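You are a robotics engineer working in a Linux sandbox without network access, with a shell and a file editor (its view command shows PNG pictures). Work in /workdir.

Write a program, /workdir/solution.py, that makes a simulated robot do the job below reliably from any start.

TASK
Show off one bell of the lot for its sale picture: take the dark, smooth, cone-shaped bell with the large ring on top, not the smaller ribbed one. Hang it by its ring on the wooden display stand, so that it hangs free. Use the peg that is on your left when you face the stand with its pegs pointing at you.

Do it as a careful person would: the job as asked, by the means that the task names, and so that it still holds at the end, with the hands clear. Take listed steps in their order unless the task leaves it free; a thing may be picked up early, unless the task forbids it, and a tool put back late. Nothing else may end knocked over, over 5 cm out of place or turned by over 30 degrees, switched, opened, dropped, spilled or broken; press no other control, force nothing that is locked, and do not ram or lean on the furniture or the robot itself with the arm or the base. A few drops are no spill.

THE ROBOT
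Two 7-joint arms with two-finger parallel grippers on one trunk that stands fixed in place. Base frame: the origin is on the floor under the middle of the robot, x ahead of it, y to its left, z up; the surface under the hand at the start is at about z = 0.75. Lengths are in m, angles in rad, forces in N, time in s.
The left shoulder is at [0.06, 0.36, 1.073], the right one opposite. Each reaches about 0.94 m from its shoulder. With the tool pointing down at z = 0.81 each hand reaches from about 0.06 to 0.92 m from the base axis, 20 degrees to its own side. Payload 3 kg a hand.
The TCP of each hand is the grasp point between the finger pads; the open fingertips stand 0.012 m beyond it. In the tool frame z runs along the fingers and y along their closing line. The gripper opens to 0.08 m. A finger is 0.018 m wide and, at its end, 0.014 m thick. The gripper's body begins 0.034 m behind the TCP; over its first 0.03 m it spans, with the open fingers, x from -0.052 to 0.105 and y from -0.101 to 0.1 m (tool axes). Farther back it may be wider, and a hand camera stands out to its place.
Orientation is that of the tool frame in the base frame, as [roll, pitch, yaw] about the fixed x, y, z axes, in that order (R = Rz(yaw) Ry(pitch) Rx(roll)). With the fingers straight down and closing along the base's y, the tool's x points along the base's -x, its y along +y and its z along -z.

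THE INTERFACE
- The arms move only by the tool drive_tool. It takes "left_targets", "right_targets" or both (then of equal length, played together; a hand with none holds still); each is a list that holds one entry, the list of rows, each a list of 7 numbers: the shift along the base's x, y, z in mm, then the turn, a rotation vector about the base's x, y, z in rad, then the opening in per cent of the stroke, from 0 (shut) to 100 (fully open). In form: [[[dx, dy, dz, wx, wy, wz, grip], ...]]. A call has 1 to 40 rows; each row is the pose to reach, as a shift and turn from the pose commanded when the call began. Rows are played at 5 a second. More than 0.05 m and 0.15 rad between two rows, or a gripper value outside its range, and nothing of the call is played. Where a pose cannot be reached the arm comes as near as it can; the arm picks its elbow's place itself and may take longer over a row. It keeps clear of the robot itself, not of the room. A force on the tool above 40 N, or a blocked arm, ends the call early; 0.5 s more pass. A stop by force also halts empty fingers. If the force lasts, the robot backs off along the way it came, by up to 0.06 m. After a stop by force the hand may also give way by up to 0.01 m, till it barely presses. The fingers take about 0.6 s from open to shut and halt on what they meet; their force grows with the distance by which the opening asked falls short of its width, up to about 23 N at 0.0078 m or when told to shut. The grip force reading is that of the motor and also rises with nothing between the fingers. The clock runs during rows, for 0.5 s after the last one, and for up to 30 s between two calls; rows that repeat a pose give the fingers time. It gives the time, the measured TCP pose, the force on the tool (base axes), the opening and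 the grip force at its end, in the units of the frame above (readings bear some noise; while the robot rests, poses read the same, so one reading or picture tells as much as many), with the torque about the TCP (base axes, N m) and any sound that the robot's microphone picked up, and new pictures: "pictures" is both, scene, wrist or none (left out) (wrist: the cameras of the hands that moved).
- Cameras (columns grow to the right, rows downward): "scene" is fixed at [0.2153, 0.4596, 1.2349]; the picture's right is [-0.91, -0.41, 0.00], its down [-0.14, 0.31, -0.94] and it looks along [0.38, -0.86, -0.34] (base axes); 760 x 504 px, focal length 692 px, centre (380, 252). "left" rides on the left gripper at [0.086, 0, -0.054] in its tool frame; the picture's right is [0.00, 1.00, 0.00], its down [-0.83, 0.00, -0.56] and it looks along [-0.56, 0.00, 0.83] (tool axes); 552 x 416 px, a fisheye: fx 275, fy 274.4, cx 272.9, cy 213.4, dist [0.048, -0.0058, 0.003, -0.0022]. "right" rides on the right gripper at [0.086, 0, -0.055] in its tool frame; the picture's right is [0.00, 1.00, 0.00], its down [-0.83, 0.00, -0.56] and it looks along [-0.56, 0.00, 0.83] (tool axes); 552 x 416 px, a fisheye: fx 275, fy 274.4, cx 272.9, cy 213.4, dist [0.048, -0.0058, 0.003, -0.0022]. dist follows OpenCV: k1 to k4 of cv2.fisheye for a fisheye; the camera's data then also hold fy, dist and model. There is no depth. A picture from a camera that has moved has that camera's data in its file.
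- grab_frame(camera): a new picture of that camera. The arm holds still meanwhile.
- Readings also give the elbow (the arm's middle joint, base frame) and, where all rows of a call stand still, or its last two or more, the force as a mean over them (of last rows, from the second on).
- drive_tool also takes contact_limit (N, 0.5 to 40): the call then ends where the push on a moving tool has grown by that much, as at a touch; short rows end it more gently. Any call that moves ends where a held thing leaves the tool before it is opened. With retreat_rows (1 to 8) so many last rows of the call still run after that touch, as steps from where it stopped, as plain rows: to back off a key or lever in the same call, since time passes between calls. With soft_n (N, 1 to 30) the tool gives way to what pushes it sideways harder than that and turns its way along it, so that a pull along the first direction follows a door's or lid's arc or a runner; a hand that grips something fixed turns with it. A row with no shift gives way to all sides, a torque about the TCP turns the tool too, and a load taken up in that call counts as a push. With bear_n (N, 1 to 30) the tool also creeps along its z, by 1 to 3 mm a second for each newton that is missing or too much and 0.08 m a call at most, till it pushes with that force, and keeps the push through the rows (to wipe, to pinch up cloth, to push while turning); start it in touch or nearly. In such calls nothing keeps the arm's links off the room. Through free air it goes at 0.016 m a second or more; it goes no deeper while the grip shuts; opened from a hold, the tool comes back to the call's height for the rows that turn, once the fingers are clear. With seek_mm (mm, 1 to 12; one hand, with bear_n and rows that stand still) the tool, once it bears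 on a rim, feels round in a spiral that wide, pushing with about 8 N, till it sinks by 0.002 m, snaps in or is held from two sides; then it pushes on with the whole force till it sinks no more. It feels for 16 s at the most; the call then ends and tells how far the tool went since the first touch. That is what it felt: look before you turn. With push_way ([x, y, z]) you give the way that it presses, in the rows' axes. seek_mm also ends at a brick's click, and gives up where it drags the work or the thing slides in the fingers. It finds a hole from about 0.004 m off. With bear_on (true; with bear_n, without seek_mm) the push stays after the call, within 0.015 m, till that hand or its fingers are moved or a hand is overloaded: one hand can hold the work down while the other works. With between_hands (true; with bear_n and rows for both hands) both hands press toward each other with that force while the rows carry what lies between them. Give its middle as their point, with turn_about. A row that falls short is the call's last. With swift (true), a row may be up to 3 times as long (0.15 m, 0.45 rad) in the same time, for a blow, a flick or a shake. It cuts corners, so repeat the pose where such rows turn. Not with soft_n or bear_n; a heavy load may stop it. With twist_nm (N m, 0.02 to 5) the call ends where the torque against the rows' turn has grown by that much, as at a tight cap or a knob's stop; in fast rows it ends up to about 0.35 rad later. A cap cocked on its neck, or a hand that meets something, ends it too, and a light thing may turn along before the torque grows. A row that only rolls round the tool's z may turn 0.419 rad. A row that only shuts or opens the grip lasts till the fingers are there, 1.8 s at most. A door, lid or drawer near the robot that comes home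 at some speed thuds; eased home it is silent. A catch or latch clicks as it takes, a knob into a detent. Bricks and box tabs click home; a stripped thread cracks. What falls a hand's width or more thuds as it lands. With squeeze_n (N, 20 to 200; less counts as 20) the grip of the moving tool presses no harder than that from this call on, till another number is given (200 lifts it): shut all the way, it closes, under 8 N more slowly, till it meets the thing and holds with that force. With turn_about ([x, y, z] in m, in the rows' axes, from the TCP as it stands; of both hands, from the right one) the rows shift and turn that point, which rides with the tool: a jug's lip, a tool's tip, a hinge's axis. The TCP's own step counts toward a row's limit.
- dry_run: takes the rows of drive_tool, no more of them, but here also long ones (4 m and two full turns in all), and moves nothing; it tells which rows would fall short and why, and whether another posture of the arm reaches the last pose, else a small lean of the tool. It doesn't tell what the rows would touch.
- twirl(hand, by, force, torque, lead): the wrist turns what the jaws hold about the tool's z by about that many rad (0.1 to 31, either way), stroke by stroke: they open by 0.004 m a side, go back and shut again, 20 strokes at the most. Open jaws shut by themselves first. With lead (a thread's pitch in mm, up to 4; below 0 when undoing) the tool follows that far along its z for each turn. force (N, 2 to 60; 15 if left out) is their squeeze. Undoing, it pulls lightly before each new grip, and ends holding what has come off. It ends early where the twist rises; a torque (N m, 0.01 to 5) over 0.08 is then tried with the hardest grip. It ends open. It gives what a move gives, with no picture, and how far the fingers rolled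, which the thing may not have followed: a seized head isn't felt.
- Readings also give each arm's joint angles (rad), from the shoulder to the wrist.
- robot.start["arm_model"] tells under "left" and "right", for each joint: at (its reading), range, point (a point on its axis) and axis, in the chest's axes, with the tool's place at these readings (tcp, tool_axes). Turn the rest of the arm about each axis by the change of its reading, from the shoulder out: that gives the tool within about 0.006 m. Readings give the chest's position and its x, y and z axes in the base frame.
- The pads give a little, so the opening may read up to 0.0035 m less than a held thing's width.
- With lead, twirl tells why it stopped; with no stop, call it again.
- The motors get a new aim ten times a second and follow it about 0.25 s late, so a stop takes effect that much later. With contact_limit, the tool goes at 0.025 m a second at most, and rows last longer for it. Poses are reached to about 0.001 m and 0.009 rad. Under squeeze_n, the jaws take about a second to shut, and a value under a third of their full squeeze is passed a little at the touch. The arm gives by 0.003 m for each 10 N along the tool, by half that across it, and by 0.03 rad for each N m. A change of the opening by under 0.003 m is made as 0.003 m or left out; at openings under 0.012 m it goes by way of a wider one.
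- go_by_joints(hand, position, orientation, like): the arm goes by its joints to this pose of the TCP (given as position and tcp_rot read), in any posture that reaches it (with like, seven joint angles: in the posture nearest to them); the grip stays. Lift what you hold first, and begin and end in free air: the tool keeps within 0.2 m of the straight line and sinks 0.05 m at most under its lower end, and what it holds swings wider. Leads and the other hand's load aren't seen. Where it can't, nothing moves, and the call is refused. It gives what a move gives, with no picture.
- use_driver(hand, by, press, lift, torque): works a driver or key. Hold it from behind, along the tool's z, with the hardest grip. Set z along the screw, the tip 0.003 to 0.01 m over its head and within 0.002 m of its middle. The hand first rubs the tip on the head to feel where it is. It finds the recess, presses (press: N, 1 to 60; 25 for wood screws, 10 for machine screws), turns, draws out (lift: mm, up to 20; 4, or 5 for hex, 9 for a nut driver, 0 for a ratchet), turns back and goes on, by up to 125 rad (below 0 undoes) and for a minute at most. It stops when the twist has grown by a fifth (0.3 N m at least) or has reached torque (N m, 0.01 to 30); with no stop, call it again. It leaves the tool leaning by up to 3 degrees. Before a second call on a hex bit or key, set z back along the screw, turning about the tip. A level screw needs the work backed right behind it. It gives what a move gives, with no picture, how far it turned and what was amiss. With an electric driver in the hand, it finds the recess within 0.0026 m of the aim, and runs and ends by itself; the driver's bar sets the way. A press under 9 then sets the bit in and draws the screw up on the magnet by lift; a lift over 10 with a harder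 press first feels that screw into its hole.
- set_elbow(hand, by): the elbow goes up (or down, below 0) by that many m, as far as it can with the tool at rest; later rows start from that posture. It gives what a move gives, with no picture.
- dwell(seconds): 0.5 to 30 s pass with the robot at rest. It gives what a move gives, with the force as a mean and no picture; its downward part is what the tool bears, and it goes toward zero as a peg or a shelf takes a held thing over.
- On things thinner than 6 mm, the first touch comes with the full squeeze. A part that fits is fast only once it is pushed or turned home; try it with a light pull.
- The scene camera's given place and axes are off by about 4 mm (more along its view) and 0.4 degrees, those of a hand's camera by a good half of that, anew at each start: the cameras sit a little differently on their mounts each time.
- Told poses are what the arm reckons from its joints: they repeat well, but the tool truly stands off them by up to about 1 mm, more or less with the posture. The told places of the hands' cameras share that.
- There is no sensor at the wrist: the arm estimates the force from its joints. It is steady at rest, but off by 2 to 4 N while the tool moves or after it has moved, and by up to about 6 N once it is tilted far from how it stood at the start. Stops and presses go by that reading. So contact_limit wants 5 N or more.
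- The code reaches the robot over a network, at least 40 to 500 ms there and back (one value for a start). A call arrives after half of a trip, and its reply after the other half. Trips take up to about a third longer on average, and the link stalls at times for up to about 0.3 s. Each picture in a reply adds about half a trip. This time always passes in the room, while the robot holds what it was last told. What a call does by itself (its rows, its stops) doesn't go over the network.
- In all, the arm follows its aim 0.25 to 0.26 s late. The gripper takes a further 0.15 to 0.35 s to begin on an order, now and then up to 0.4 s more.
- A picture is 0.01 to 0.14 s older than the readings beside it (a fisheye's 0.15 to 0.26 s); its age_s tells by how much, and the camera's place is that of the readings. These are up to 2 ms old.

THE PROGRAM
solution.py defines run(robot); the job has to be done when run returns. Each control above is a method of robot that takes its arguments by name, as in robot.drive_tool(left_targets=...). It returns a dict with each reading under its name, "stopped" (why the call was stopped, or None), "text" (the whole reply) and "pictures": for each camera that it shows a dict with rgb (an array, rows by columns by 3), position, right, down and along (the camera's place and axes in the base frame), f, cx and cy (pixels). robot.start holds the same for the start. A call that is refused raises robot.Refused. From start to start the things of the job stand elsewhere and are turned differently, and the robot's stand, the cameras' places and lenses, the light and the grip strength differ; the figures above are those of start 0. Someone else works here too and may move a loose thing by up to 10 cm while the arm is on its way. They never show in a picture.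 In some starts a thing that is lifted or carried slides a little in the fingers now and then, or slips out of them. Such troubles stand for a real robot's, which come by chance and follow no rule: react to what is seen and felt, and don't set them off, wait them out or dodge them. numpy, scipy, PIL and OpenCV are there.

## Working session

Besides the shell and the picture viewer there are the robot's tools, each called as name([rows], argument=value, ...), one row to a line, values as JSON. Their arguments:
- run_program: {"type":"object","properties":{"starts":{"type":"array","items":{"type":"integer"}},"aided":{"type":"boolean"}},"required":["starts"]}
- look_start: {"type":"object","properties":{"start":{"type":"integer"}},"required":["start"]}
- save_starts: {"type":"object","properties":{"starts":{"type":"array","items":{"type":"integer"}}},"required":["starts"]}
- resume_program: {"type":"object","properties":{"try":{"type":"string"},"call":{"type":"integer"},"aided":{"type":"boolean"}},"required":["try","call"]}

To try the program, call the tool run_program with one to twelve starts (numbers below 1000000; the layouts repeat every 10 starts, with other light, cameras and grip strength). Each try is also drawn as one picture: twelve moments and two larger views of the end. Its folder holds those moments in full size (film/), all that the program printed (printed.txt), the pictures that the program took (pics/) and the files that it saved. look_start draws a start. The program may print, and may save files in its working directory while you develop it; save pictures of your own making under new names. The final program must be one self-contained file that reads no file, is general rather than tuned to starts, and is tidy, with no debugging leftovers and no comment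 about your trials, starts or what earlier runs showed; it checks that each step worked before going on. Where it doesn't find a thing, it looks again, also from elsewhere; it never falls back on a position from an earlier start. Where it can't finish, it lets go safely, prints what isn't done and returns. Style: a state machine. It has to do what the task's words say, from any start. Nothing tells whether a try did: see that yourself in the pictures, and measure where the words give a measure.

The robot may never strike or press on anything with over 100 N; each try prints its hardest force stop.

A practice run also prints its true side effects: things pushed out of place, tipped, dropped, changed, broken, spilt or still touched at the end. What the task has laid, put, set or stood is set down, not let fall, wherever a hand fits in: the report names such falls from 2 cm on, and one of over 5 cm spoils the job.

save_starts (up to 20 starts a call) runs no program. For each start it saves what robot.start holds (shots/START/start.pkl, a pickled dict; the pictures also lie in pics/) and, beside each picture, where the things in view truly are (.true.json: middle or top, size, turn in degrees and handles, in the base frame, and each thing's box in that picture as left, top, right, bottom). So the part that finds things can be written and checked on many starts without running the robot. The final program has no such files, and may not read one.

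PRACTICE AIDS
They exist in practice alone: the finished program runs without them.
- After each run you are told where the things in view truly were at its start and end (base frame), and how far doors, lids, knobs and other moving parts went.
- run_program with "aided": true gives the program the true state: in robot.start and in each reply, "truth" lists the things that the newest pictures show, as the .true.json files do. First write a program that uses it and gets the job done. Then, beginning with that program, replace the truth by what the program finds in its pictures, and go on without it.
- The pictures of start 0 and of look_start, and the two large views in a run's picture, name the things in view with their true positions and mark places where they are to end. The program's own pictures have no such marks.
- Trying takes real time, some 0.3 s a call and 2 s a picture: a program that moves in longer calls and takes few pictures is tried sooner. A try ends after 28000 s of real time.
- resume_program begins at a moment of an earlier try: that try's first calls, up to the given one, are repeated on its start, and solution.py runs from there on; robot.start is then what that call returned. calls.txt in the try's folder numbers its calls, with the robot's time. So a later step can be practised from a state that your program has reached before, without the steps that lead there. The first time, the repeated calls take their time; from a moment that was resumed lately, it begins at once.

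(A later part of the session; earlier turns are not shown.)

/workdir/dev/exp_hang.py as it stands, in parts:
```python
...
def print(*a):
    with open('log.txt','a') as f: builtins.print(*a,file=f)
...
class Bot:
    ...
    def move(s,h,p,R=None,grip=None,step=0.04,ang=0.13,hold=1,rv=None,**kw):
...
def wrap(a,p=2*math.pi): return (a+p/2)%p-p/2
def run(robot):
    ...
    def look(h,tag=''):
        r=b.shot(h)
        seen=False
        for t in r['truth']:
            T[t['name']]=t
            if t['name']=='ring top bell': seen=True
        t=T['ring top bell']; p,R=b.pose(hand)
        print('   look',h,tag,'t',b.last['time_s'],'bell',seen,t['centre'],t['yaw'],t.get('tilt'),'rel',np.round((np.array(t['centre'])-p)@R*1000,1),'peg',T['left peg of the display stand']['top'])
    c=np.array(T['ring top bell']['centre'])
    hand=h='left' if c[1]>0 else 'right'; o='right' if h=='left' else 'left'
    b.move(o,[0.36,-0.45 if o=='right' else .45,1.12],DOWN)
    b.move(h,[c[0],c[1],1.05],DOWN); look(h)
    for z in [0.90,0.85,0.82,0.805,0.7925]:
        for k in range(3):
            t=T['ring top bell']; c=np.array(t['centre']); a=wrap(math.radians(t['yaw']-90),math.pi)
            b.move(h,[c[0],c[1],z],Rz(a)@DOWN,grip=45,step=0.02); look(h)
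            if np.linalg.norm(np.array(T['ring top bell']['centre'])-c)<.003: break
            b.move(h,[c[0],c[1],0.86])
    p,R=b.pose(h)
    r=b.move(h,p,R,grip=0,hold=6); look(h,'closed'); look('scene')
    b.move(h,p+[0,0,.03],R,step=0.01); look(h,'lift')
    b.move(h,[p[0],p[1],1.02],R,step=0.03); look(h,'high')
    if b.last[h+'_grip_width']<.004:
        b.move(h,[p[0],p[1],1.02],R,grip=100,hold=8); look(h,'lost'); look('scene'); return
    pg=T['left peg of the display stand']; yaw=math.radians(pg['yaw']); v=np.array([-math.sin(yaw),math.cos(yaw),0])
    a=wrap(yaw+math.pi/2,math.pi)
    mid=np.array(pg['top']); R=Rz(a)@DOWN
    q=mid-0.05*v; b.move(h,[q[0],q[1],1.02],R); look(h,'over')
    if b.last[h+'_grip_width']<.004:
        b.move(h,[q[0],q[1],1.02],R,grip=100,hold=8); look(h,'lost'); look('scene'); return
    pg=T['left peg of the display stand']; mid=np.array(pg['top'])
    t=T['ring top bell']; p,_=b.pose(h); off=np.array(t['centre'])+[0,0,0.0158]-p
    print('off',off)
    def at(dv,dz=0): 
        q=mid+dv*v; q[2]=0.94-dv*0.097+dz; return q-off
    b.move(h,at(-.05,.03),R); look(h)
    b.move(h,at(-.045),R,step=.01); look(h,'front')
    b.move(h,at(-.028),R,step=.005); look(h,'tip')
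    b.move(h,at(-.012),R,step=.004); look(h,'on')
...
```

run_program(starts=[8,10,16,18,20,26,28,36], aided=true)

```text
start 8: the program ran to its end; ended at 25 s after 25 calls; force stops 0; side effects: none; picture: runs/004_start8/film.png
truly, at the start (base frame, m): ring top bell middle [0.701, 0.081, 0.774], turned -123.0 degrees; left peg of the display stand top [0.545, -0.069, 0.939], turned -107.0 degrees; tiny string bell middle [0.613, 0.154, 0.761], turned to 0.1 degrees (shut 0.0, open 360.0); small string bell middle [0.74, 0.215, 0.764], turned to -3.0 degrees (shut 0.0, open 360.0); tiny chain bell middle [0.625, 0.017, 0.756], turned to 0.0 degrees (shut 0.0, open 360.0); brass turtle middle [0.583, 0.361, 0.757], turned -50.0 degrees; display stand middle [0.532, -0.117, 0.849], turned -107.0 degrees; totem pole bell middle [0.817, 0.099, 0.802], turned -69.0 degrees; mini cow bell clip jaw middle [0.754, 0.001, 0.793], turned to -0.0 degrees (shut 0.0, open 32.0); ribbed bell middle [0.755, 0.047, 0.766], turned -42.0 degrees; mini cow bell clip middle [0.759, 0.002, 0.787], turned to -0.6 degrees (shut -55.0, open 55.0); mini cow bell middle [0.757, 0.001, 0.762], turned -81.0 degrees; mini cow bell clip jaw middle [0.772, -0.036, 0.793], turned to -0.0 degrees (shut 0.0, open 32.0); mini cow bell clip middle [0.777, -0.035, 0.787], turned to -0.6 degrees (shut -55.0, open 55.0); medium string bell clapper middle [0.845, 0.247, 0.756], turned to 0.0 degrees (shut -29.0, open 29.0); medium string bell middle [0.856, 0.258, 0.765], turned to -0.1 degrees (shut 0.0, open 360.0)
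truly, at the end (base frame, m): ring top bell middle [0.694, -0.29, 0.774], turned 131.0 degrees; left peg of the display stand top [0.545, -0.069, 0.939], turned -107.0 degrees; display stand middle [0.532, -0.117, 0.849], turned -107.0 degrees; tiny chain bell middle [0.625, 0.017, 0.756], turned to 0.0 degrees (shut 0.0, open 360.0); small chain bell clapper middle [0.663, -0.084, 0.753], turned to 0.0 degrees (shut -26.0, open 26.0); small chain bell middle [0.676, -0.081, 0.756], turned to -0.2 degrees (shut 0.0, open 360.0); mini cow bell clip jaw middle [0.754, 0.001, 0.793], turned to -0.0 degrees (shut 0.0, open 32.0); tiny string bell middle [0.613, 0.154, 0.761], turned to 0.1 degrees (shut 0.0, open 360.0); mini cow bell clip middle [0.759, 0.002, 0.787], turned to -0.6 degrees (shut -55.0, open 55.0); mini cow bell clip jaw middle [0.772, -0.036, 0.793], turned to -0.0 degrees (shut 0.0, open 32.0); medium chain bell clapper middle [0.736, -0.105, 0.754], turned to 0.0 degrees (shut -25.0, open 25.0); mini cow bell clip middle [0.777, -0.035, 0.787], turned to -0.6 degrees (shut -55.0, open 55.0); medium chain bell middle [0.75, -0.103, 0.757], turned to -1.3 degrees (shut 0.0, open 360.0); mini cow bell middle [0.757, 0.001, 0.762], turned -81.0 degrees; postal scale tare button middle [0.494, -0.485, 0.769], slid to -0.0 (shut 0.0, open 0.002); ribbed bell middle [0.755, 0.047, 0.766], turned -42.0 degrees
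truly, parts that move: tiny string bell turns from 0 (shut) to 360 (open) degrees: 0.1 at the start, 0.1 to 0.1 on the way, 0.1 at the end; small string bell turns from 0 (shut) to 360 (open) degrees: -3 at the start, -3 to -3 on the way, -3 at the end; tiny chain bell turns from 0 (shut) to 360 (open) degrees: 0 at the start, 0 to 0 on the way, 0 at the end; mini cow bell clip jaw turns from 0 (shut) to 32 (open) degrees: -0 at the start, -0 to -0 on the way, -0 at the end; mini cow bell clip turns from -55 (shut) to 55 (open) degrees: -0.6 at the start, -0.6 to -0.6 on the way, -0.6 at the end; mini cow bell clip jaw turns from 0 (shut) to 32 (open) degrees: -0 at the start, -0 to -0 on the way, -0 at the end; mini cow bell clip turns from -55 (shut) to 55 (open) degrees: -0.6 at the start, -0.6 to -0.6 on the way, -0.6 at the end; medium string bell clapper turns from -29 (shut) to 29 (open) degrees: 0 at the start, 0 to 0 on the way, 0 at the end

start 10: the program ran to its end; ended at 44 s after 44 calls; force stops 0; side effects: none; picture: runs/004_start10/film.png
truly, at the start (base frame, m): ring top bell middle [0.756, -0.051, 0.774], turned 89.0 degrees; left peg of the display stand top [0.464, -0.335, 0.939], turned 34.0 degrees; display stand middle [0.505, -0.306, 0.849], turned 34.0 degrees; postal scale tare button middle [0.544, -0.585, 0.769], slid to -0.0 (shut 0.0, open 0.002); postal scale middle [0.63, -0.53, 0.759], turned -90.0 degrees; pen middle [0.565, -0.675, 0.755], turned -30.0 degrees; tiny string bell middle [0.663, 0.054, 0.761], turned to 0.1 degrees (shut 0.0, open 360.0); tiny chain bell middle [0.675, -0.083, 0.756], turned to 0.0 degrees (shut 0.0, open 360.0)
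truly, at the end (base frame, m): ring top bell middle [0.464, -0.335, 0.922], turned 34.0 degrees; left peg of the display stand top [0.464, -0.335, 0.939], turned 34.0 degrees; display stand middle [0.505, -0.306, 0.849], turned 34.0 degrees; postal scale tare button middle [0.544, -0.585, 0.769], slid to -0.0 (shut 0.0, open 0.002); postal scale middle [0.63, -0.53, 0.759], turned -90.0 degrees; small chain bell clapper middle [0.713, -0.184, 0.753], turned to 0.0 degrees (shut -26.0, open 26.0); small chain bell middle [0.726, -0.181, 0.756], turned to -0.2 degrees (shut 0.0, open 360.0); tiny chain bell middle [0.675, -0.083, 0.756], turned to 0.0 degrees (shut 0.0, open 360.0); large poly bag middle [0.613, 0.394, 0.752]; ball can lid middle [0.779, 0.485, 0.957], turned -55.0 degrees
truly, parts that move: postal scale tare button slides from 0 (shut) to 2 (open) mm: -0 at the start, -0 to -0 on the way, -0 at the end; tiny string bell turns from 0 (shut) to 360 (open) degrees: 0.1 at the start, 0.1 to 0.1 on the way, 0.1 at the end; tiny chain bell turns from 0 (shut) to 360 (open) degrees: 0 at the start, 0 to 0 on the way, 0 at the end; mini cow bell clip jaw turns from 0 (shut) to 32 (open) degrees: -0 at the start, -0 to -0 on the way, -0 at the end; mini cow bell clip turns from -55 (shut) to 55 (open) degrees: -0.6 at the start, -0.6 to -0.6 on the way, -0.6 at the end; mini cow bell clip jaw turns from 0 (shut) to 32 (open) degrees: -0 at the start, -0 to -0 on the way, -0 at the end; mini cow bell clip turns from -55 (shut) to 55 (open) degrees: -0.6 at the start, -0.6 to -0.6 on the way, -0.6 at the end; small chain bell turns from 0 (shut) to 360 (open) degrees: -0.2 at the start, -0.2 to -0.2 on the way, -0.2 at the end

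start 16: the program ran to its end; ended at 57 s after 47 calls; force stops 0; side effects: none; picture: runs/004_start16/film.png
truly, at the start (base frame, m): ring top bell middle [0.77, 0.202, 0.774], turned -93.0 degrees; left peg of the display stand top [0.429, -0.057, 0.939], turned -43.0 degrees; display stand middle [0.467, -0.09, 0.849], turned -43.0 degrees; small chain bell middle [0.676, -0.131, 0.756], turned to -0.2 degrees (shut 0.0, open 360.0); tiny chain bell middle [0.625, -0.033, 0.756], turned to 0.0 degrees (shut 0.0, open 360.0); brass turtle middle [0.583, 0.311, 0.757], turned -50.0 degrees; tiny string bell middle [0.613, 0.104, 0.761], turned to 0.1 degrees (shut 0.0, open 360.0); ball can lid middle [0.729, 0.535, 0.957], turned -55.0 degrees; medium chain bell middle [0.75, -0.153, 0.757], turned to -1.3 degrees (shut 0.0, open 360.0); mini cow bell clip jaw middle [0.754, -0.049, 0.793], turned to -0.0 degrees (shut 0.0, open 32.0); mini cow bell clip jaw middle [0.772, -0.086, 0.793], turned to -0.0 degrees (shut 0.0, open 32.0); mini cow bell clip middle [0.759, -0.048, 0.787], turned to -0.6 degrees (shut -55.0, open 55.0); small string bell middle [0.74, 0.165, 0.764], turned to -3.0 degrees (shut 0.0, open 360.0); small string bell clapper middle [0.727, 0.171, 0.756], turned to -5.7 degrees (shut -28.0, open 28.0); tennis ball middle [0.73, 0.533, 0.918], turned -90.0 degrees; large chain bell middle [0.783, -0.176, 0.759], turned to 0.3 degrees (shut 0.0, open 360.0)
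truly, at the end (base frame, m): ring top bell middle [0.43, -0.057, 0.922], turned -43.0 degrees; left peg of the display stand top [0.429, -0.057, 0.939], turned -43.0 degrees; display stand middle [0.467, -0.09, 0.849], turned -43.0 degrees; tiny chain bell middle [0.625, -0.033, 0.756], turned to 0.0 degrees (shut 0.0, open 360.0); tiny string bell middle [0.613, 0.104, 0.761], turned to 0.1 degrees (shut 0.0, open 360.0); postal scale tare button middle [0.494, -0.535, 0.769], slid to -0.0 (shut 0.0, open 0.002); small chain bell middle [0.676, -0.131, 0.756], turned to -0.2 degrees (shut 0.0, open 360.0); mini cow bell clip jaw middle [0.754, -0.049, 0.793], turned to -0.0 degrees (shut 0.0, open 32.0); mini cow bell clip middle [0.759, -0.048, 0.787], turned to -0.6 degrees (shut -55.0, open 55.0); postal scale middle [0.58, -0.48, 0.759], turned -90.0 degrees; mini cow bell clip jaw middle [0.772, -0.086, 0.793], turned to -0.0 degrees (shut 0.0, open 32.0); pen middle [0.515, -0.625, 0.755], turned -30.0 degrees; mini cow bell clip middle [0.777, -0.085, 0.787], turned to -0.6 degrees (shut -55.0, open 55.0); mini cow bell middle [0.757, -0.049, 0.762], turned -81.0 degrees; ribbed bell middle [0.755, -0.003, 0.766], turned -42.0 degrees; medium chain bell middle [0.75, -0.153, 0.757], turned to -1.3 degrees (shut 0.0, open 360.0)
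truly, parts that move: small chain bell turns from 0 (shut) to 360 (open) degrees: -0.2 at the start, -0.2 to -0.2 on the way, -0.2 at the end; tiny chain bell turns from 0 (shut) to 360 (open) degrees: 0 at the start, 0 to 0 on the way, 0 at the end; tiny string bell turns from 0 (shut) to 360 (open) degrees: 0.1 at the start, 0.1 to 0.1 on the way, 0.1 at the end; medium chain bell turns from 0 (shut) to 360 (open) degrees: -1.3 at the start, -1.3 to -1.3 on the way, -1.3 at the end; mini cow bell clip jaw turns from 0 (shut) to 32 (open) degrees: -0 at the start, -0 to -0 on the way, -0 at the end; mini cow bell clip jaw turns from 0 (shut) to 32 (open) degrees: -0 at the start, -0 to -0 on the way, -0 at the end; mini cow bell clip turns from -55 (shut) to 55 (open) degrees: -0.6 at the start, -0.6 to -0.6 on the way, -0.6 at the end; small string bell turns from 0 (shut) to 360 (open) degrees: -3 at the start, -3 to -3 on the way, -3 at the end

start 18: the program ran to its end; ended at 39 s after 44 calls; force stops 0; side effects: none; picture: runs/004_start18/film.png
truly, at the start (base frame, m): ring top bell middle [0.701, 0.081, 0.774], turned -123.0 degrees; left peg of the display stand top [0.545, -0.069, 0.939], turned -107.0 degrees; ball can lid middle [0.729, 0.585, 0.957], turned -55.0 degrees; tennis ball middle [0.73, 0.583, 0.918], turned -90.0 degrees; display stand middle [0.532, -0.117, 0.849], turned -107.0 degrees; brass turtle middle [0.583, 0.361, 0.757], turned -50.0 degrees; postal scale middle [0.58, -0.43, 0.759], turned -90.0 degrees; small string bell middle [0.74, 0.215, 0.764], turned to -3.0 degrees (shut 0.0, open 360.0); small string bell clapper middle [0.728, 0.221, 0.756], turned to -5.7 degrees (shut -28.0, open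 28.0); tiny string bell middle [0.613, 0.154, 0.761], turned to 0.1 degrees (shut 0.0, open 360.0); tennis ball can middle [0.729, 0.585, 0.854], turned -55.0 degrees; iron frog figurine middle [0.698, 0.49, 0.767], turned -120.0 degrees; tiny string bell clapper middle [0.6, 0.161, 0.755], turned to 0.1 degrees (shut -26.0, open 26.0); makeup brush middle [0.74, -0.32, 0.766], turned -10.0 degrees; large poly bag middle [0.563, 0.494, 0.752]; postal scale tare button middle [0.494, -0.485, 0.769], slid to -0.0 (shut 0.0, open 0.002)
truly, at the end (base frame, m): ring top bell middle [0.546, -0.069, 0.922], turned -111.0 degrees; left peg of the display stand top [0.545, -0.069, 0.939], turned -107.0 degrees; display stand middle [0.532, -0.117, 0.849], turned -107.0 degrees; tiny chain bell middle [0.625, 0.017, 0.756], turned to 0.0 degrees (shut 0.0, open 360.0); small chain bell middle [0.676, -0.081, 0.756], turned to -0.2 degrees (shut 0.0, open 360.0); mini cow bell clip jaw middle [0.754, 0.001, 0.793], turned to -0.0 degrees (shut 0.0, open 32.0); mini cow bell clip jaw middle [0.772, -0.036, 0.793], turned to -0.0 degrees (shut 0.0, open 32.0); mini cow bell clip middle [0.759, 0.002, 0.787], turned to -0.6 degrees (shut -55.0, open 55.0); mini cow bell clip middle [0.777, -0.035, 0.787], turned to -0.6 degrees (shut -55.0, open 55.0); medium chain bell clapper middle [0.736, -0.105, 0.754], turned to 0.0 degrees (shut -25.0, open 25.0); medium chain bell middle [0.75, -0.103, 0.757], turned to -1.3 degrees (shut 0.0, open 360.0); mini cow bell middle [0.757, 0.001, 0.762], turned -81.0 degrees; mini cow bell middle [0.775, -0.035, 0.762], turned -83.0 degrees; tiny string bell middle [0.613, 0.154, 0.761], turned to 0.1 degrees (shut 0.0, open 360.0); ribbed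 bell middle [0.755, 0.047, 0.766], turned -42.0 degrees; tiny string bell clapper middle [0.6, 0.161, 0.755], turned to 0.1 degrees (shut -26.0, open 26.0)
truly, parts that move: small string bell turns from 0 (shut) to 360 (open) degrees: -3 at the start, -3 to -3 on the way, -3 at the end; small string bell clapper turns from -28 (shut) to 28 (open) degrees: -5.7 at the start, -5.7 to -5.7 on the way, -5.7 at the end; tiny string bell turns from 0 (shut) to 360 (open) degrees: 0.1 at the start, 0.1 to 0.1 on the way, 0.1 at the end; tiny string bell clapper turns from -26 (shut) to 26 (open) degrees: 0.1 at the start, 0.1 to 0.1 on the way, 0.1 at the end; postal scale tare button slides from 0 (shut) to 2 (open) mm: -0 at the start, -0 to -0 on the way, -0 at the end; mini cow bell clip jaw turns from 0 (shut) to 32 (open) degrees: -0 at the start, -0 to -0 on the way, -0 at the end; mini cow bell clip turns from -55 (shut) to 55 (open) degrees: -0.6 at the start, -0.6 to -0.6 on the way, -0.6 at the end; mini cow bell clip jaw turns from 0 (shut) to 32 (open) degrees: -0 at the start, -0 to -0 on the way, -0 at the end

start 20: the program ran to its end; ended at 25 s after 23 calls; force stops 0; side effects: none; picture: runs/004_start20/film.png
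truly, at the start (base frame, m): ring top bell middle [0.756, -0.051, 0.774], turned 89.0 degrees; left peg of the display stand top [0.464, -0.335, 0.939], turned 34.0 degrees; display stand middle [0.505, -0.306, 0.849], turned 34.0 degrees; tiny string bell middle [0.663, 0.054, 0.761], turned to 0.1 degrees (shut 0.0, open 360.0); tiny chain bell middle [0.675, -0.083, 0.756], turned to 0.0 degrees (shut 0.0, open 360.0); mini cow bell clip jaw middle [0.804, -0.099, 0.793], turned to -0.0 degrees (shut 0.0, open 32.0); small chain bell clapper middle [0.713, -0.184, 0.753], turned to 0.0 degrees (shut -26.0, open 26.0); mini cow bell clip middle [0.809, -0.098, 0.787], turned to -0.6 degrees (shut -55.0, open 55.0); small chain bell middle [0.726, -0.181, 0.756], turned to -0.2 degrees (shut 0.0, open 360.0); ribbed bell middle [0.805, -0.053, 0.766], turned -42.0 degrees; mini cow bell clip jaw middle [0.822, -0.136, 0.793], turned to -0.0 degrees (shut 0.0, open 32.0); mini cow bell middle [0.807, -0.099, 0.762], turned -81.0 degrees; mini cow bell clip middle [0.827, -0.135, 0.787], turned to -0.6 degrees (shut -55.0, open 55.0); small string bell middle [0.79, 0.115, 0.764], turned to -3.0 degrees (shut 0.0, open 360.0); postal scale tare button middle [0.544, -0.585, 0.769], slid to -0.0 (shut 0.0, open 0.002); totem pole bell middle [0.867, -0.001, 0.802], turned -69.0 degrees
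truly, at the end (base frame, m): ring top bell middle [0.666, -0.168, 0.774], turned -59.0 degrees; left peg of the display stand top [0.464, -0.335, 0.939], turned 34.0 degrees; mini cow bell clip jaw middle [0.804, -0.099, 0.793], turned to -0.0 degrees (shut 0.0, open 32.0); mini cow bell clip middle [0.809, -0.098, 0.787], turned to -0.6 degrees (shut -55.0, open 55.0); mini cow bell clip jaw middle [0.822, -0.136, 0.793], turned to -0.0 degrees (shut 0.0, open 32.0); totem pole bell middle [0.867, -0.001, 0.802], turned -69.0 degrees; mini cow bell clip middle [0.827, -0.135, 0.787], turned to -0.6 degrees (shut -55.0, open 55.0); ribbed bell middle [0.805, -0.053, 0.766], turned -42.0 degrees; mini cow bell middle [0.807, -0.099, 0.762], turned -81.0 degrees; tiny chain bell middle [0.674, -0.085, 0.756], turned to -0.1 degrees (shut 0.0, open 360.0); mini cow bell middle [0.825, -0.135, 0.762], turned -83.0 degrees; flower handle bell middle [0.869, -0.168, 0.804], turned -86.0 degrees; tiny string bell middle [0.663, 0.054, 0.761], turned to 0.1 degrees (shut 0.0, open 360.0); small chain bell middle [0.726, -0.181, 0.756], turned to -1.1 degrees (shut 0.0, open 360.0); small chain bell clapper middle [0.713, -0.184, 0.753], turned to -0.1 degrees (shut -26.0, open 26.0); medium chain bell middle [0.8, -0.203, 0.757], turned to -1.3 degrees (shut 0.0, open 360.0)
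truly, parts that move: tiny string bell turns from 0 (shut) to 360 (open) degrees: 0.1 at the start, 0.1 to 0.1 on the way, 0.1 at the end; tiny chain bell turns from 0 (shut) to 360 (open) degrees: 0 at the start, -0.1 to 0 on the way, -0.1 at the end; mini cow bell clip jaw turns from 0 (shut) to 32 (open) degrees: -0 at the start, -0 to -0 on the way, -0 at the end; small chain bell clapper turns from -26 (shut) to 26 (open) degrees: 0 at the start, -0.1 to 0 on the way, -0.1 at the end; mini cow bell clip turns from -55 (shut) to 55 (open) degrees: -0.6 at the start, -0.6 to -0.6 on the way, -0.6 at the end; small chain bell turns from 0 (shut) to 360 (open) degrees: -0.2 at the start, -1.1 to -0.2 on the way, -1.1 at the end; mini cow bell clip jaw turns from 0 (shut) to 32 (open) degrees: -0 at the start, -0 to -0 on the way, -0 at the end; mini cow bell clip turns from -55 (shut) to 55 (open) degrees: -0.6 at the start, -0.6 to -0.6 on the way, -0.6 at the end

start 26: the program ran to its end; ended at 24 s after 25 calls; force stops 0; side effects: none; picture: runs/004_start26/film.png
truly, at the start (base frame, m): ring top bell middle [0.77, 0.202, 0.774], turned -93.0 degrees; left peg of the display stand top [0.429, -0.057, 0.939], turned -43.0 degrees; display stand middle [0.467, -0.09, 0.849], turned -43.0 degrees; small chain bell middle [0.676, -0.131, 0.756], turned to -0.2 degrees (shut 0.0, open 360.0); tiny string bell middle [0.613, 0.104, 0.761], turned to 0.1 degrees (shut 0.0, open 360.0); tiny string bell clapper middle [0.6, 0.111, 0.755], turned to 0.1 degrees (shut -26.0, open 26.0); tiny chain bell middle [0.625, -0.033, 0.756], turned to 0.0 degrees (shut 0.0, open 360.0); brass turtle middle [0.583, 0.311, 0.757], turned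 -50.0 degrees; mini cow bell clip jaw middle [0.772, -0.086, 0.793], turned to -0.0 degrees (shut 0.0, open 32.0); mini cow bell clip jaw middle [0.754, -0.049, 0.793], turned to -0.0 degrees (shut 0.0, open 32.0); medium chain bell middle [0.75, -0.153, 0.757], turned to -1.3 degrees (shut 0.0, open 360.0); mini cow bell clip middle [0.759, -0.048, 0.787], turned to -0.6 degrees (shut -55.0, open 55.0); large chain bell middle [0.783, -0.176, 0.759], turned to 0.3 degrees (shut 0.0, open 360.0); bead chain middle [0.792, -0.227, 0.758], turned -90.0 degrees; mini cow bell middle [0.775, -0.085, 0.762], turned -83.0 degrees; small string bell clapper middle [0.727, 0.171, 0.756], turned to -5.7 degrees (shut -28.0, open 28.0)
truly, at the end (base frame, m): ring top bell middle [0.309, 0.014, 0.758], turned -95.0 degrees; left peg of the display stand top [0.429, -0.057, 0.939], turned -43.0 degrees; display stand middle [0.467, -0.09, 0.849], turned -43.0 degrees; tiny chain bell middle [0.625, -0.033, 0.756], turned to 0.0 degrees (shut 0.0, open 360.0); postal scale tare button middle [0.494, -0.535, 0.769], slid to -0.0 (shut 0.0, open 0.002); small chain bell middle [0.676, -0.131, 0.756], turned to -0.2 degrees (shut 0.0, open 360.0); tiny string bell middle [0.613, 0.104, 0.761], turned to 0.1 degrees (shut 0.0, open 360.0); tiny string bell clapper middle [0.6, 0.111, 0.755], turned to 0.1 degrees (shut -26.0, open 26.0); postal scale middle [0.58, -0.48, 0.759], turned -90.0 degrees; mini cow bell clip jaw middle [0.754, -0.049, 0.793], turned to -0.0 degrees (shut 0.0, open 32.0); pen middle [0.515, -0.625, 0.755], turned -30.0 degrees; mini cow bell clip middle [0.759, -0.048, 0.787], turned to -0.6 degrees (shut -55.0, open 55.0); mini cow bell clip jaw middle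 [0.772, -0.086, 0.793], turned to -0.0 degrees (shut 0.0, open 32.0); medium chain bell middle [0.75, -0.153, 0.757], turned to -1.3 degrees (shut 0.0, open 360.0); mini cow bell middle [0.757, -0.049, 0.762], turned -81.0 degrees
truly, parts that move: small chain bell turns from 0 (shut) to 360 (open) degrees: -0.2 at the start, -0.2 to -0.2 on the way, -0.2 at the end; tiny string bell turns from 0 (shut) to 360 (open) degrees: 0.1 at the start, 0.1 to 0.1 on the way, 0.1 at the end; tiny string bell clapper turns from -26 (shut) to 26 (open) degrees: 0.1 at the start, 0.1 to 0.1 on the way, 0.1 at the end; tiny chain bell turns from 0 (shut) to 360 (open) degrees: 0 at the start, 0 to 0 on the way, 0 at the end; mini cow bell clip jaw turns from 0 (shut) to 32 (open) degrees: -0 at the start, -0 to -0 on the way, -0 at the end; mini cow bell clip jaw turns from 0 (shut) to 32 (open) degrees: -0 at the start, -0 to -0 on the way, -0 at the end; medium chain bell turns from 0 (shut) to 360 (open) degrees: -1.3 at the start, -1.3 to -1.3 on the way, -1.3 at the end; mini cow bell clip turns from -55 (shut) to 55 (open) degrees: -0.6 at the start, -0.6 to -0.6 on the way, -0.6 at the end

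start 28: the program ran to its end; ended at 57 s after 47 calls; force stops 0; side effects: none; picture: runs/004_start28/film.png
truly, at the start (base frame, m): ring top bell middle [0.701, 0.081, 0.774], turned -123.0 degrees; left peg of the display stand top [0.545, -0.069, 0.939], turned -107.0 degrees; display stand middle [0.532, -0.117, 0.849], turned -107.0 degrees; makeup brush middle [0.74, -0.32, 0.766], turned -10.0 degrees; postal scale middle [0.58, -0.43, 0.759], turned -90.0 degrees; small chain bell middle [0.676, -0.081, 0.756], turned to -0.2 degrees (shut 0.0, open 360.0); bead chain middle [0.792, -0.177, 0.758], turned -90.0 degrees; tiny string bell middle [0.613, 0.154, 0.761], turned to 0.1 degrees (shut 0.0, open 360.0); brass turtle middle [0.583, 0.361, 0.757], turned -50.0 degrees; medium chain bell middle [0.75, -0.103, 0.757], turned to -1.3 degrees (shut 0.0, open 360.0); large chain bell middle [0.783, -0.126, 0.759], turned to 0.3 degrees (shut 0.0, open 360.0); long white box lid middle [0.83, -0.43, 0.795], turned -87.0 degrees; mini cow bell clip jaw middle [0.772, -0.036, 0.793], turned to -0.0 degrees (shut 0.0, open 32.0); postal scale tare button middle [0.494, -0.485, 0.769], slid to -0.0 (shut 0.0, open 0.002); mini cow bell clip middle [0.777, -0.035, 0.787], turned to -0.6 degrees (shut -55.0, open 55.0); flower handle bell middle [0.819, -0.068, 0.804], turned -86.0 degrees
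truly, at the end (base frame, m): ring top bell middle [0.544, -0.068, 0.922], turned -113.0 degrees; left peg of the display stand top [0.545, -0.069, 0.939], turned -107.0 degrees; display stand middle [0.532, -0.117, 0.849], turned -107.0 degrees; tiny chain bell middle [0.625, 0.017, 0.756], turned to 0.0 degrees (shut 0.0, open 360.0); small chain bell middle [0.676, -0.081, 0.756], turned to -0.2 degrees (shut 0.0, open 360.0); mini cow bell clip jaw middle [0.754, 0.001, 0.793], turned to -0.0 degrees (shut 0.0, open 32.0); mini cow bell clip jaw middle [0.772, -0.036, 0.793], turned to -0.0 degrees (shut 0.0, open 32.0); mini cow bell clip middle [0.759, 0.002, 0.787], turned to -0.6 degrees (shut -55.0, open 55.0); mini cow bell clip middle [0.777, -0.035, 0.787], turned to -0.6 degrees (shut -55.0, open 55.0); medium chain bell middle [0.75, -0.103, 0.757], turned to -1.3 degrees (shut 0.0, open 360.0); mini cow bell middle [0.757, 0.001, 0.762], turned -81.0 degrees; tiny string bell middle [0.613, 0.154, 0.761], turned to 0.1 degrees (shut 0.0, open 360.0); mini cow bell middle [0.775, -0.035, 0.762], turned -83.0 degrees; ribbed bell middle [0.755, 0.047, 0.766], turned -42.0 degrees; large chain bell middle [0.783, -0.126, 0.759], turned to 0.3 degrees (shut 0.0, open 360.0); postal scale tare button middle [0.494, -0.485, 0.769], slid to -0.0 (shut 0.0, open 0.002)
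truly, parts that move: small chain bell turns from 0 (shut) to 360 (open) degrees: -0.2 at the start, -0.2 to -0.2 on the way, -0.2 at the end; tiny string bell turns from 0 (shut) to 360 (open) degrees: 0.1 at the start, 0.1 to 0.1 on the way, 0.1 at the end; medium chain bell turns from 0 (shut) to 360 (open) degrees: -1.3 at the start, -1.3 to -1.3 on the way, -1.3 at the end; large chain bell turns from 0 (shut) to 360 (open) degrees: 0.3 at the start, 0.3 to 0.3 on the way, 0.3 at the end; mini cow bell clip jaw turns from 0 (shut) to 32 (open) degrees: -0 at the start, -0 to -0 on the way, -0 at the end; postal scale tare button slides from 0 (shut) to 2 (open) mm: -0 at the start, -0 to -0 on the way, -0 at the end; mini cow bell clip turns from -55 (shut) to 55 (open) degrees: -0.6 at the start, -0.6 to -0.6 on the way, -0.6 at the end; small string bell turns from 0 (shut) to 360 (open) degrees: -3 at the start, -3 to -3 on the way, -3 at the end

start 36: the program ran to its end; ended at 27 s after 23 calls; force stops 0; side effects: none; picture: runs/004_start36/film.png
truly, at the start (base frame, m): ring top bell middle [0.77, 0.202, 0.774], turned -93.0 degrees; left peg of the display stand top [0.429, -0.057, 0.939], turned -43.0 degrees; postal scale middle [0.58, -0.48, 0.759], turned -90.0 degrees; makeup brush middle [0.74, -0.37, 0.766], turned -10.0 degrees; small chain bell middle [0.676, -0.131, 0.756], turned to -0.2 degrees (shut 0.0, open 360.0); postal scale tare button middle [0.494, -0.535, 0.769], slid to -0.0 (shut 0.0, open 0.002); display stand middle [0.467, -0.09, 0.849], turned -43.0 degrees; bead chain middle [0.792, -0.227, 0.758], turned -90.0 degrees; medium chain bell middle [0.75, -0.153, 0.757], turned to -1.3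 degrees (shut 0.0, open 360.0); large chain bell middle [0.783, -0.176, 0.759], turned to 0.3 degrees (shut 0.0, open 360.0); long white box lid middle [0.83, -0.48, 0.795], turned -87.0 degrees; mini cow bell clip jaw middle [0.772, -0.086, 0.793], turned to -0.0 degrees (shut 0.0, open 32.0); mini cow bell clip middle [0.777, -0.085, 0.787], turned to -0.6 degrees (shut -55.0, open 55.0); long white box middle [0.83, -0.48, 0.776], turned -87.0 degrees; brass turtle middle [0.583, 0.311, 0.757], turned -50.0 degrees; mini cow bell clip jaw middle [0.754, -0.049, 0.793], turned to -0.0 degrees (shut 0.0, open 32.0)
truly, at the end (base frame, m): ring top bell middle [0.737, 0.29, 0.758], turned -162.0 degrees; left peg of the display stand top [0.429, -0.057, 0.939], turned -43.0 degrees; small string bell middle [0.74, 0.165, 0.764], turned to -3.0 degrees (shut 0.0, open 360.0); medium string bell middle [0.856, 0.208, 0.765], turned to -0.1 degrees (shut 0.0, open 360.0); medium string bell clapper middle [0.845, 0.197, 0.756], turned to 0.0 degrees (shut -29.0, open 29.0); totem pole bell middle [0.817, 0.049, 0.802], turned -69.0 degrees; large string bell middle [0.923, 0.204, 0.766], turned to -0.2 degrees (shut 0.0, open 360.0); large string bell clapper middle [0.909, 0.193, 0.757], turned to 0.0 degrees (shut -28.0, open 28.0); tiny string bell middle [0.613, 0.104, 0.761], turned to 0.1 degrees (shut 0.0, open 360.0); bamboo lid middle [0.933, 0.445, 0.892], turned -80.0 degrees; bell string middle [0.979, 0.234, 0.773], turned -90.0 degrees; ribbed bell middle [0.755, -0.003, 0.766], turned -42.0 degrees; iron horse figurine middle [0.807, 0.449, 0.792], turned -78.0 degrees; mini cow bell clip jaw middle [0.754, -0.049, 0.793], turned to -0.0 degrees (shut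 0.0, open 32.0); ball can lid middle [0.729, 0.535, 0.957], turned -55.0 degrees; brass turtle middle [0.583, 0.311, 0.757], turned -50.0 degrees
truly, parts that move: small chain bell turns from 0 (shut) to 360 (open) degrees: -0.2 at the start, -0.2 to -0.2 on the way, -0.2 at the end; postal scale tare button slides from 0 (shut) to 2 (open) mm: -0 at the start, -0 to -0 on the way, -0 at the end; medium chain bell turns from 0 (shut) to 360 (open) degrees: -1.3 at the start, -1.3 to -1.3 on the way, -1.3 at the end; large chain bell turns from 0 (shut) to 360 (open) degrees: 0.3 at the start, 0.3 to 0.3 on the way, 0.3 at the end; mini cow bell clip jaw turns from 0 (shut) to 32 (open) degrees: -0 at the start, -0 to -0 on the way, -0 at the end; mini cow bell clip turns from -55 (shut) to 55 (open) degrees: -0.6 at the start, -0.6 to -0.6 on the way, -0.6 at the end; mini cow bell clip jaw turns from 0 (shut) to 32 (open) degrees: -0 at the start, -0 to -0 on the way, -0 at the end; tiny string bell turns from 0 (shut) to 360 (open) degrees: 0.1 at the start, 0.1 to 0.1 on the way, 0.1 at the end
```

```bash
cd /workdir; for s in 8 10 16 18 20 26 28 36; do echo "== $s"; python3 - <<EOF
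import re
L=open('runs/004_start$s/log.txt').read().split('\n')
on=False;w=''
for l in L:
    if l.startswith('move'):
        w=re.search(r' w (\S+ \S+)',l).group(1); st=re.search(r'stopped[^;]*',l)
        if st: print('   ',st.group(0), re.search(r'err \[[^]]*\]',l).group(0))
    if 'closed' in l: on=True
    if on and 'look' in l and 'scene' not in l:
        m=re.search(r'look \w+ (\w*) t (\S+) bell \w+ (\[.*?\]) (\S+) (\S+) rel (\[.*?\])',l)
        if m.group(1) in('closed','lift','high','over','front','down','lost'): print(m.group(1),m.group(2),m.group(3),m.group(4),m.group(5),m.group(6),w)
EOF
done
```

```text
== 8
closed 15.4 [0.701, 0.081, 0.774] -123.0 1 [-0.1  0.1 18.7] 0.0135 44.5
lift 17.5 [0.701, 0.08, 0.804] -123.0 1 [-0.  -0.6 18.5] 0.0135 44.4
high 20.0 [0.701, 0.082, 1.001] -122.0 3 [-0.7  0.7 19.4] 0.0133 44.3
    stopped in row 5 (left hand): the held thing left the tool err [77.6 52.3  0. ]
over 21.8 [0.698, -0.296, 0.777] 137.0 16 [-227.1 -224.2  242.4] 0.0 29.9
lost 24.9 [0.694, -0.29, 0.774] 131.0 0 [-256.9 -167.   246.4] 0.0799 0.0
== 10
closed 18.0 [0.756, -0.052, 0.774] 89.0 0 [-0.3 -0.9 18.9] 0.0137 33.8
lift 20.1 [0.756, -0.052, 0.804] 89.0 0 [-0.4 -1.1 18.8] 0.0137 33.8
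high 22.6 [0.757, -0.052, 1.001] 89.0 0 [-0.7  0.1 18.9] 0.0137 34.0
over 26.0 [0.493, -0.377, 1.002] 34.0 1 [-1.   0.5 18.3] 0.0137 33.7
front 29.4 [0.489, -0.373, 0.928] 34.0 0 [-1.1 -0.4 18.3] 0.0137 33.9
down 36.7 [0.464, -0.336, 0.922] 34.0 0 [-1.3  0.6 18.1] 0.0137 33.7
== 16
closed 22.6 [0.736, 0.285, 0.774] -92.0 0 [ 0.4 -0.5 18.4] 0.0136 41.8
lift 25.5 [0.736, 0.285, 0.804] -92.0 0 [-0.  -0.6 19.1] 0.0136 42.4
high 28.4 [0.736, 0.285, 1.001] -92.0 0 [ 0.5 -0.7 18.9] 0.0136 42.1
over 32.8 [0.395, -0.095, 1.001] -43.0 1 [ 0.4 -0.5 19. ] 0.0136 42.2
front 37.0 [0.398, -0.09, 0.929] -43.0 1 [ 1.  -0.1 18.3] 0.0136 42.3
down 46.5 [0.428, -0.057, 0.922] -43.0 1 [ 0.9 -0.2 18.6] 0.0136 42.2
== 18
closed 15.1 [0.701, 0.081, 0.774] -123.0 0 [ 0.6  0.5 18.5] 0.0136 20.9
lift 17.0 [0.7, 0.081, 0.804] -123.0 0 [ 1.  -0.1 18.7] 0.0136 21.6
high 19.3 [0.701, 0.081, 1.001] -123.0 0 [ 0.2  0.5 19. ] 0.0136 21.1
over 21.6 [0.497, -0.054, 1.001] -107.0 1 [ 0.7  0.7 18.4] 0.0136 21.0
front 24.8 [0.503, -0.057, 0.928] -111.0 0 [ 0.4 -0.  19. ] 0.0136 20.7
down 31.7 [0.546, -0.069, 0.922] -111.0 0 [ 0.3  0.7 19.2] 0.0136 21.6
== 20
closed 17.8 [0.756, -0.052, 0.774] 89.0 0 [ 0.  -0.7 18.2] 0.0138 25.9
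lift 19.8 [0.755, -0.051, 0.804] 89.0 0 [ 0.3  0.1 18.4] 0.0138 26.1
    stopped in row 7 (right hand): the held thing left the tool err [  0.5   0.2 -26.3]
high 21.9 [0.666, -0.168, 0.774] -59.0 0 [  87.6 -118.7  220. ] 0.0 20.3
lost 24.5 [0.666, -0.168, 0.774] -59.0 0 [  87.7 -118.6  245.5] 0.0798 0.0
== 26
closed 14.8 [0.77, 0.203, 0.774] -93.0 2 [ 0.1  0.6 17.9] 0.0137 28.7
lift 16.5 [0.77, 0.203, 0.805] -93.0 2 [ 0.1  0.6 17.8] 0.0137 29.3
high 18.7 [0.769, 0.203, 1.002] -93.0 2 [ 0.8  0.6 17.6] 0.0137 29.5
    stopped in row 13 (left hand): the held thing left the tool err [-0.5 -0.5 -0.1]
over 21.9 [0.359, -0.072, 0.8] 129.0 34 [  9.   40.1 220. ] 0.0 21.8
lost 24.3 [0.309, 0.014, 0.758] -95.0 107 [-20.3 137.  261.5] 0.0799 0.1
== 28
closed 23.7 [0.725, -0.005, 0.774] -128.0 0 [-0.4 -0.3 18.6] 0.0135 42.4
lift 26.4 [0.725, -0.006, 0.803] -128.0 0 [-0.4 -0.9 19.6] 0.0135 43.3
high 29.4 [0.725, -0.005, 1.001] -128.0 0 [-0.8 -0.3 18.6] 0.0135 43.5
over 32.2 [0.498, -0.054, 1.0] -113.0 2 [-1.1  0.4 19.8] 0.0135 43.1
front 36.7 [0.501, -0.057, 0.93] -113.0 2 [-0.3 -0.1 18.7] 0.0135 42.9
down 46.5 [0.544, -0.069, 0.922] -113.0 1 [-0.4  0.1 19.4] 0.0135 42.9
== 36
closed 17.9 [0.77, 0.202, 0.774] -93.0 0 [ 0.4  0.4 18.6] 0.0138 29.1
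lift 20.5 [0.77, 0.202, 0.803] -93.0 0 [-0.1 -0.  19.5] 0.0138 29.2
    stopped in row 4 (left hand): the held thing left the tool err [ -0.3   0.2 -89.6]
high 22.4 [0.738, 0.291, 0.758] -162.0 107 [ 35.7  86.6 173.1] 0.0 21.1
lost 25.7 [0.737, 0.29, 0.758] -162.0 107 [ 37.4  84.5 263. ] 0.0801 0.0
```

```bash
cd /workdir; python3 - <<'EOF'
s=open('dev/exp_hang.py').read()
s=s.replace("a=wrap(math.radians(t['yaw']-90),math.pi)","a=wrap(math.radians(t['yaw']),math.pi)")
s=s[:s.index("    pg=T['left peg of the display stand']; mid=")]
s=s.replace("<.004","<.0005")
s+="""    b.move(h,[q[0]+.1,q[1]+.2,1.02],R); look(h,'front')
    b.move(h,[q[0],q[1],1.02],R); look(h,'down')
"""
open('solution.py','w').write(s)
EOF
cat > dev/summ.py <<'EOF'
import re,sys
for d in sys.argv[1:]:
    print('==',d); on=False;w=''
    for l in open(d+'/log.txt').read().split('\n'):
        if l.startswith('move'):
            w=re.search(r' w (\S+ \S+)',l).group(1); st=re.search(r'stopped[^;]*',l)
            if st: print('   ',st.group(0), re.search(r'err \[[^]]*\]',l).group(0))
        if 'closed' in l: on=True
        if on and 'look' in l and 'scene' not in l:
            m=re.search(r'look \w+ (\w*) t (\S+) bell \w+ (\[.*?\]) (\S+) (\S+) rel (\[.*?\])',l)
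            print(*m.groups(),w)
EOF
```

```text
(no output)
```

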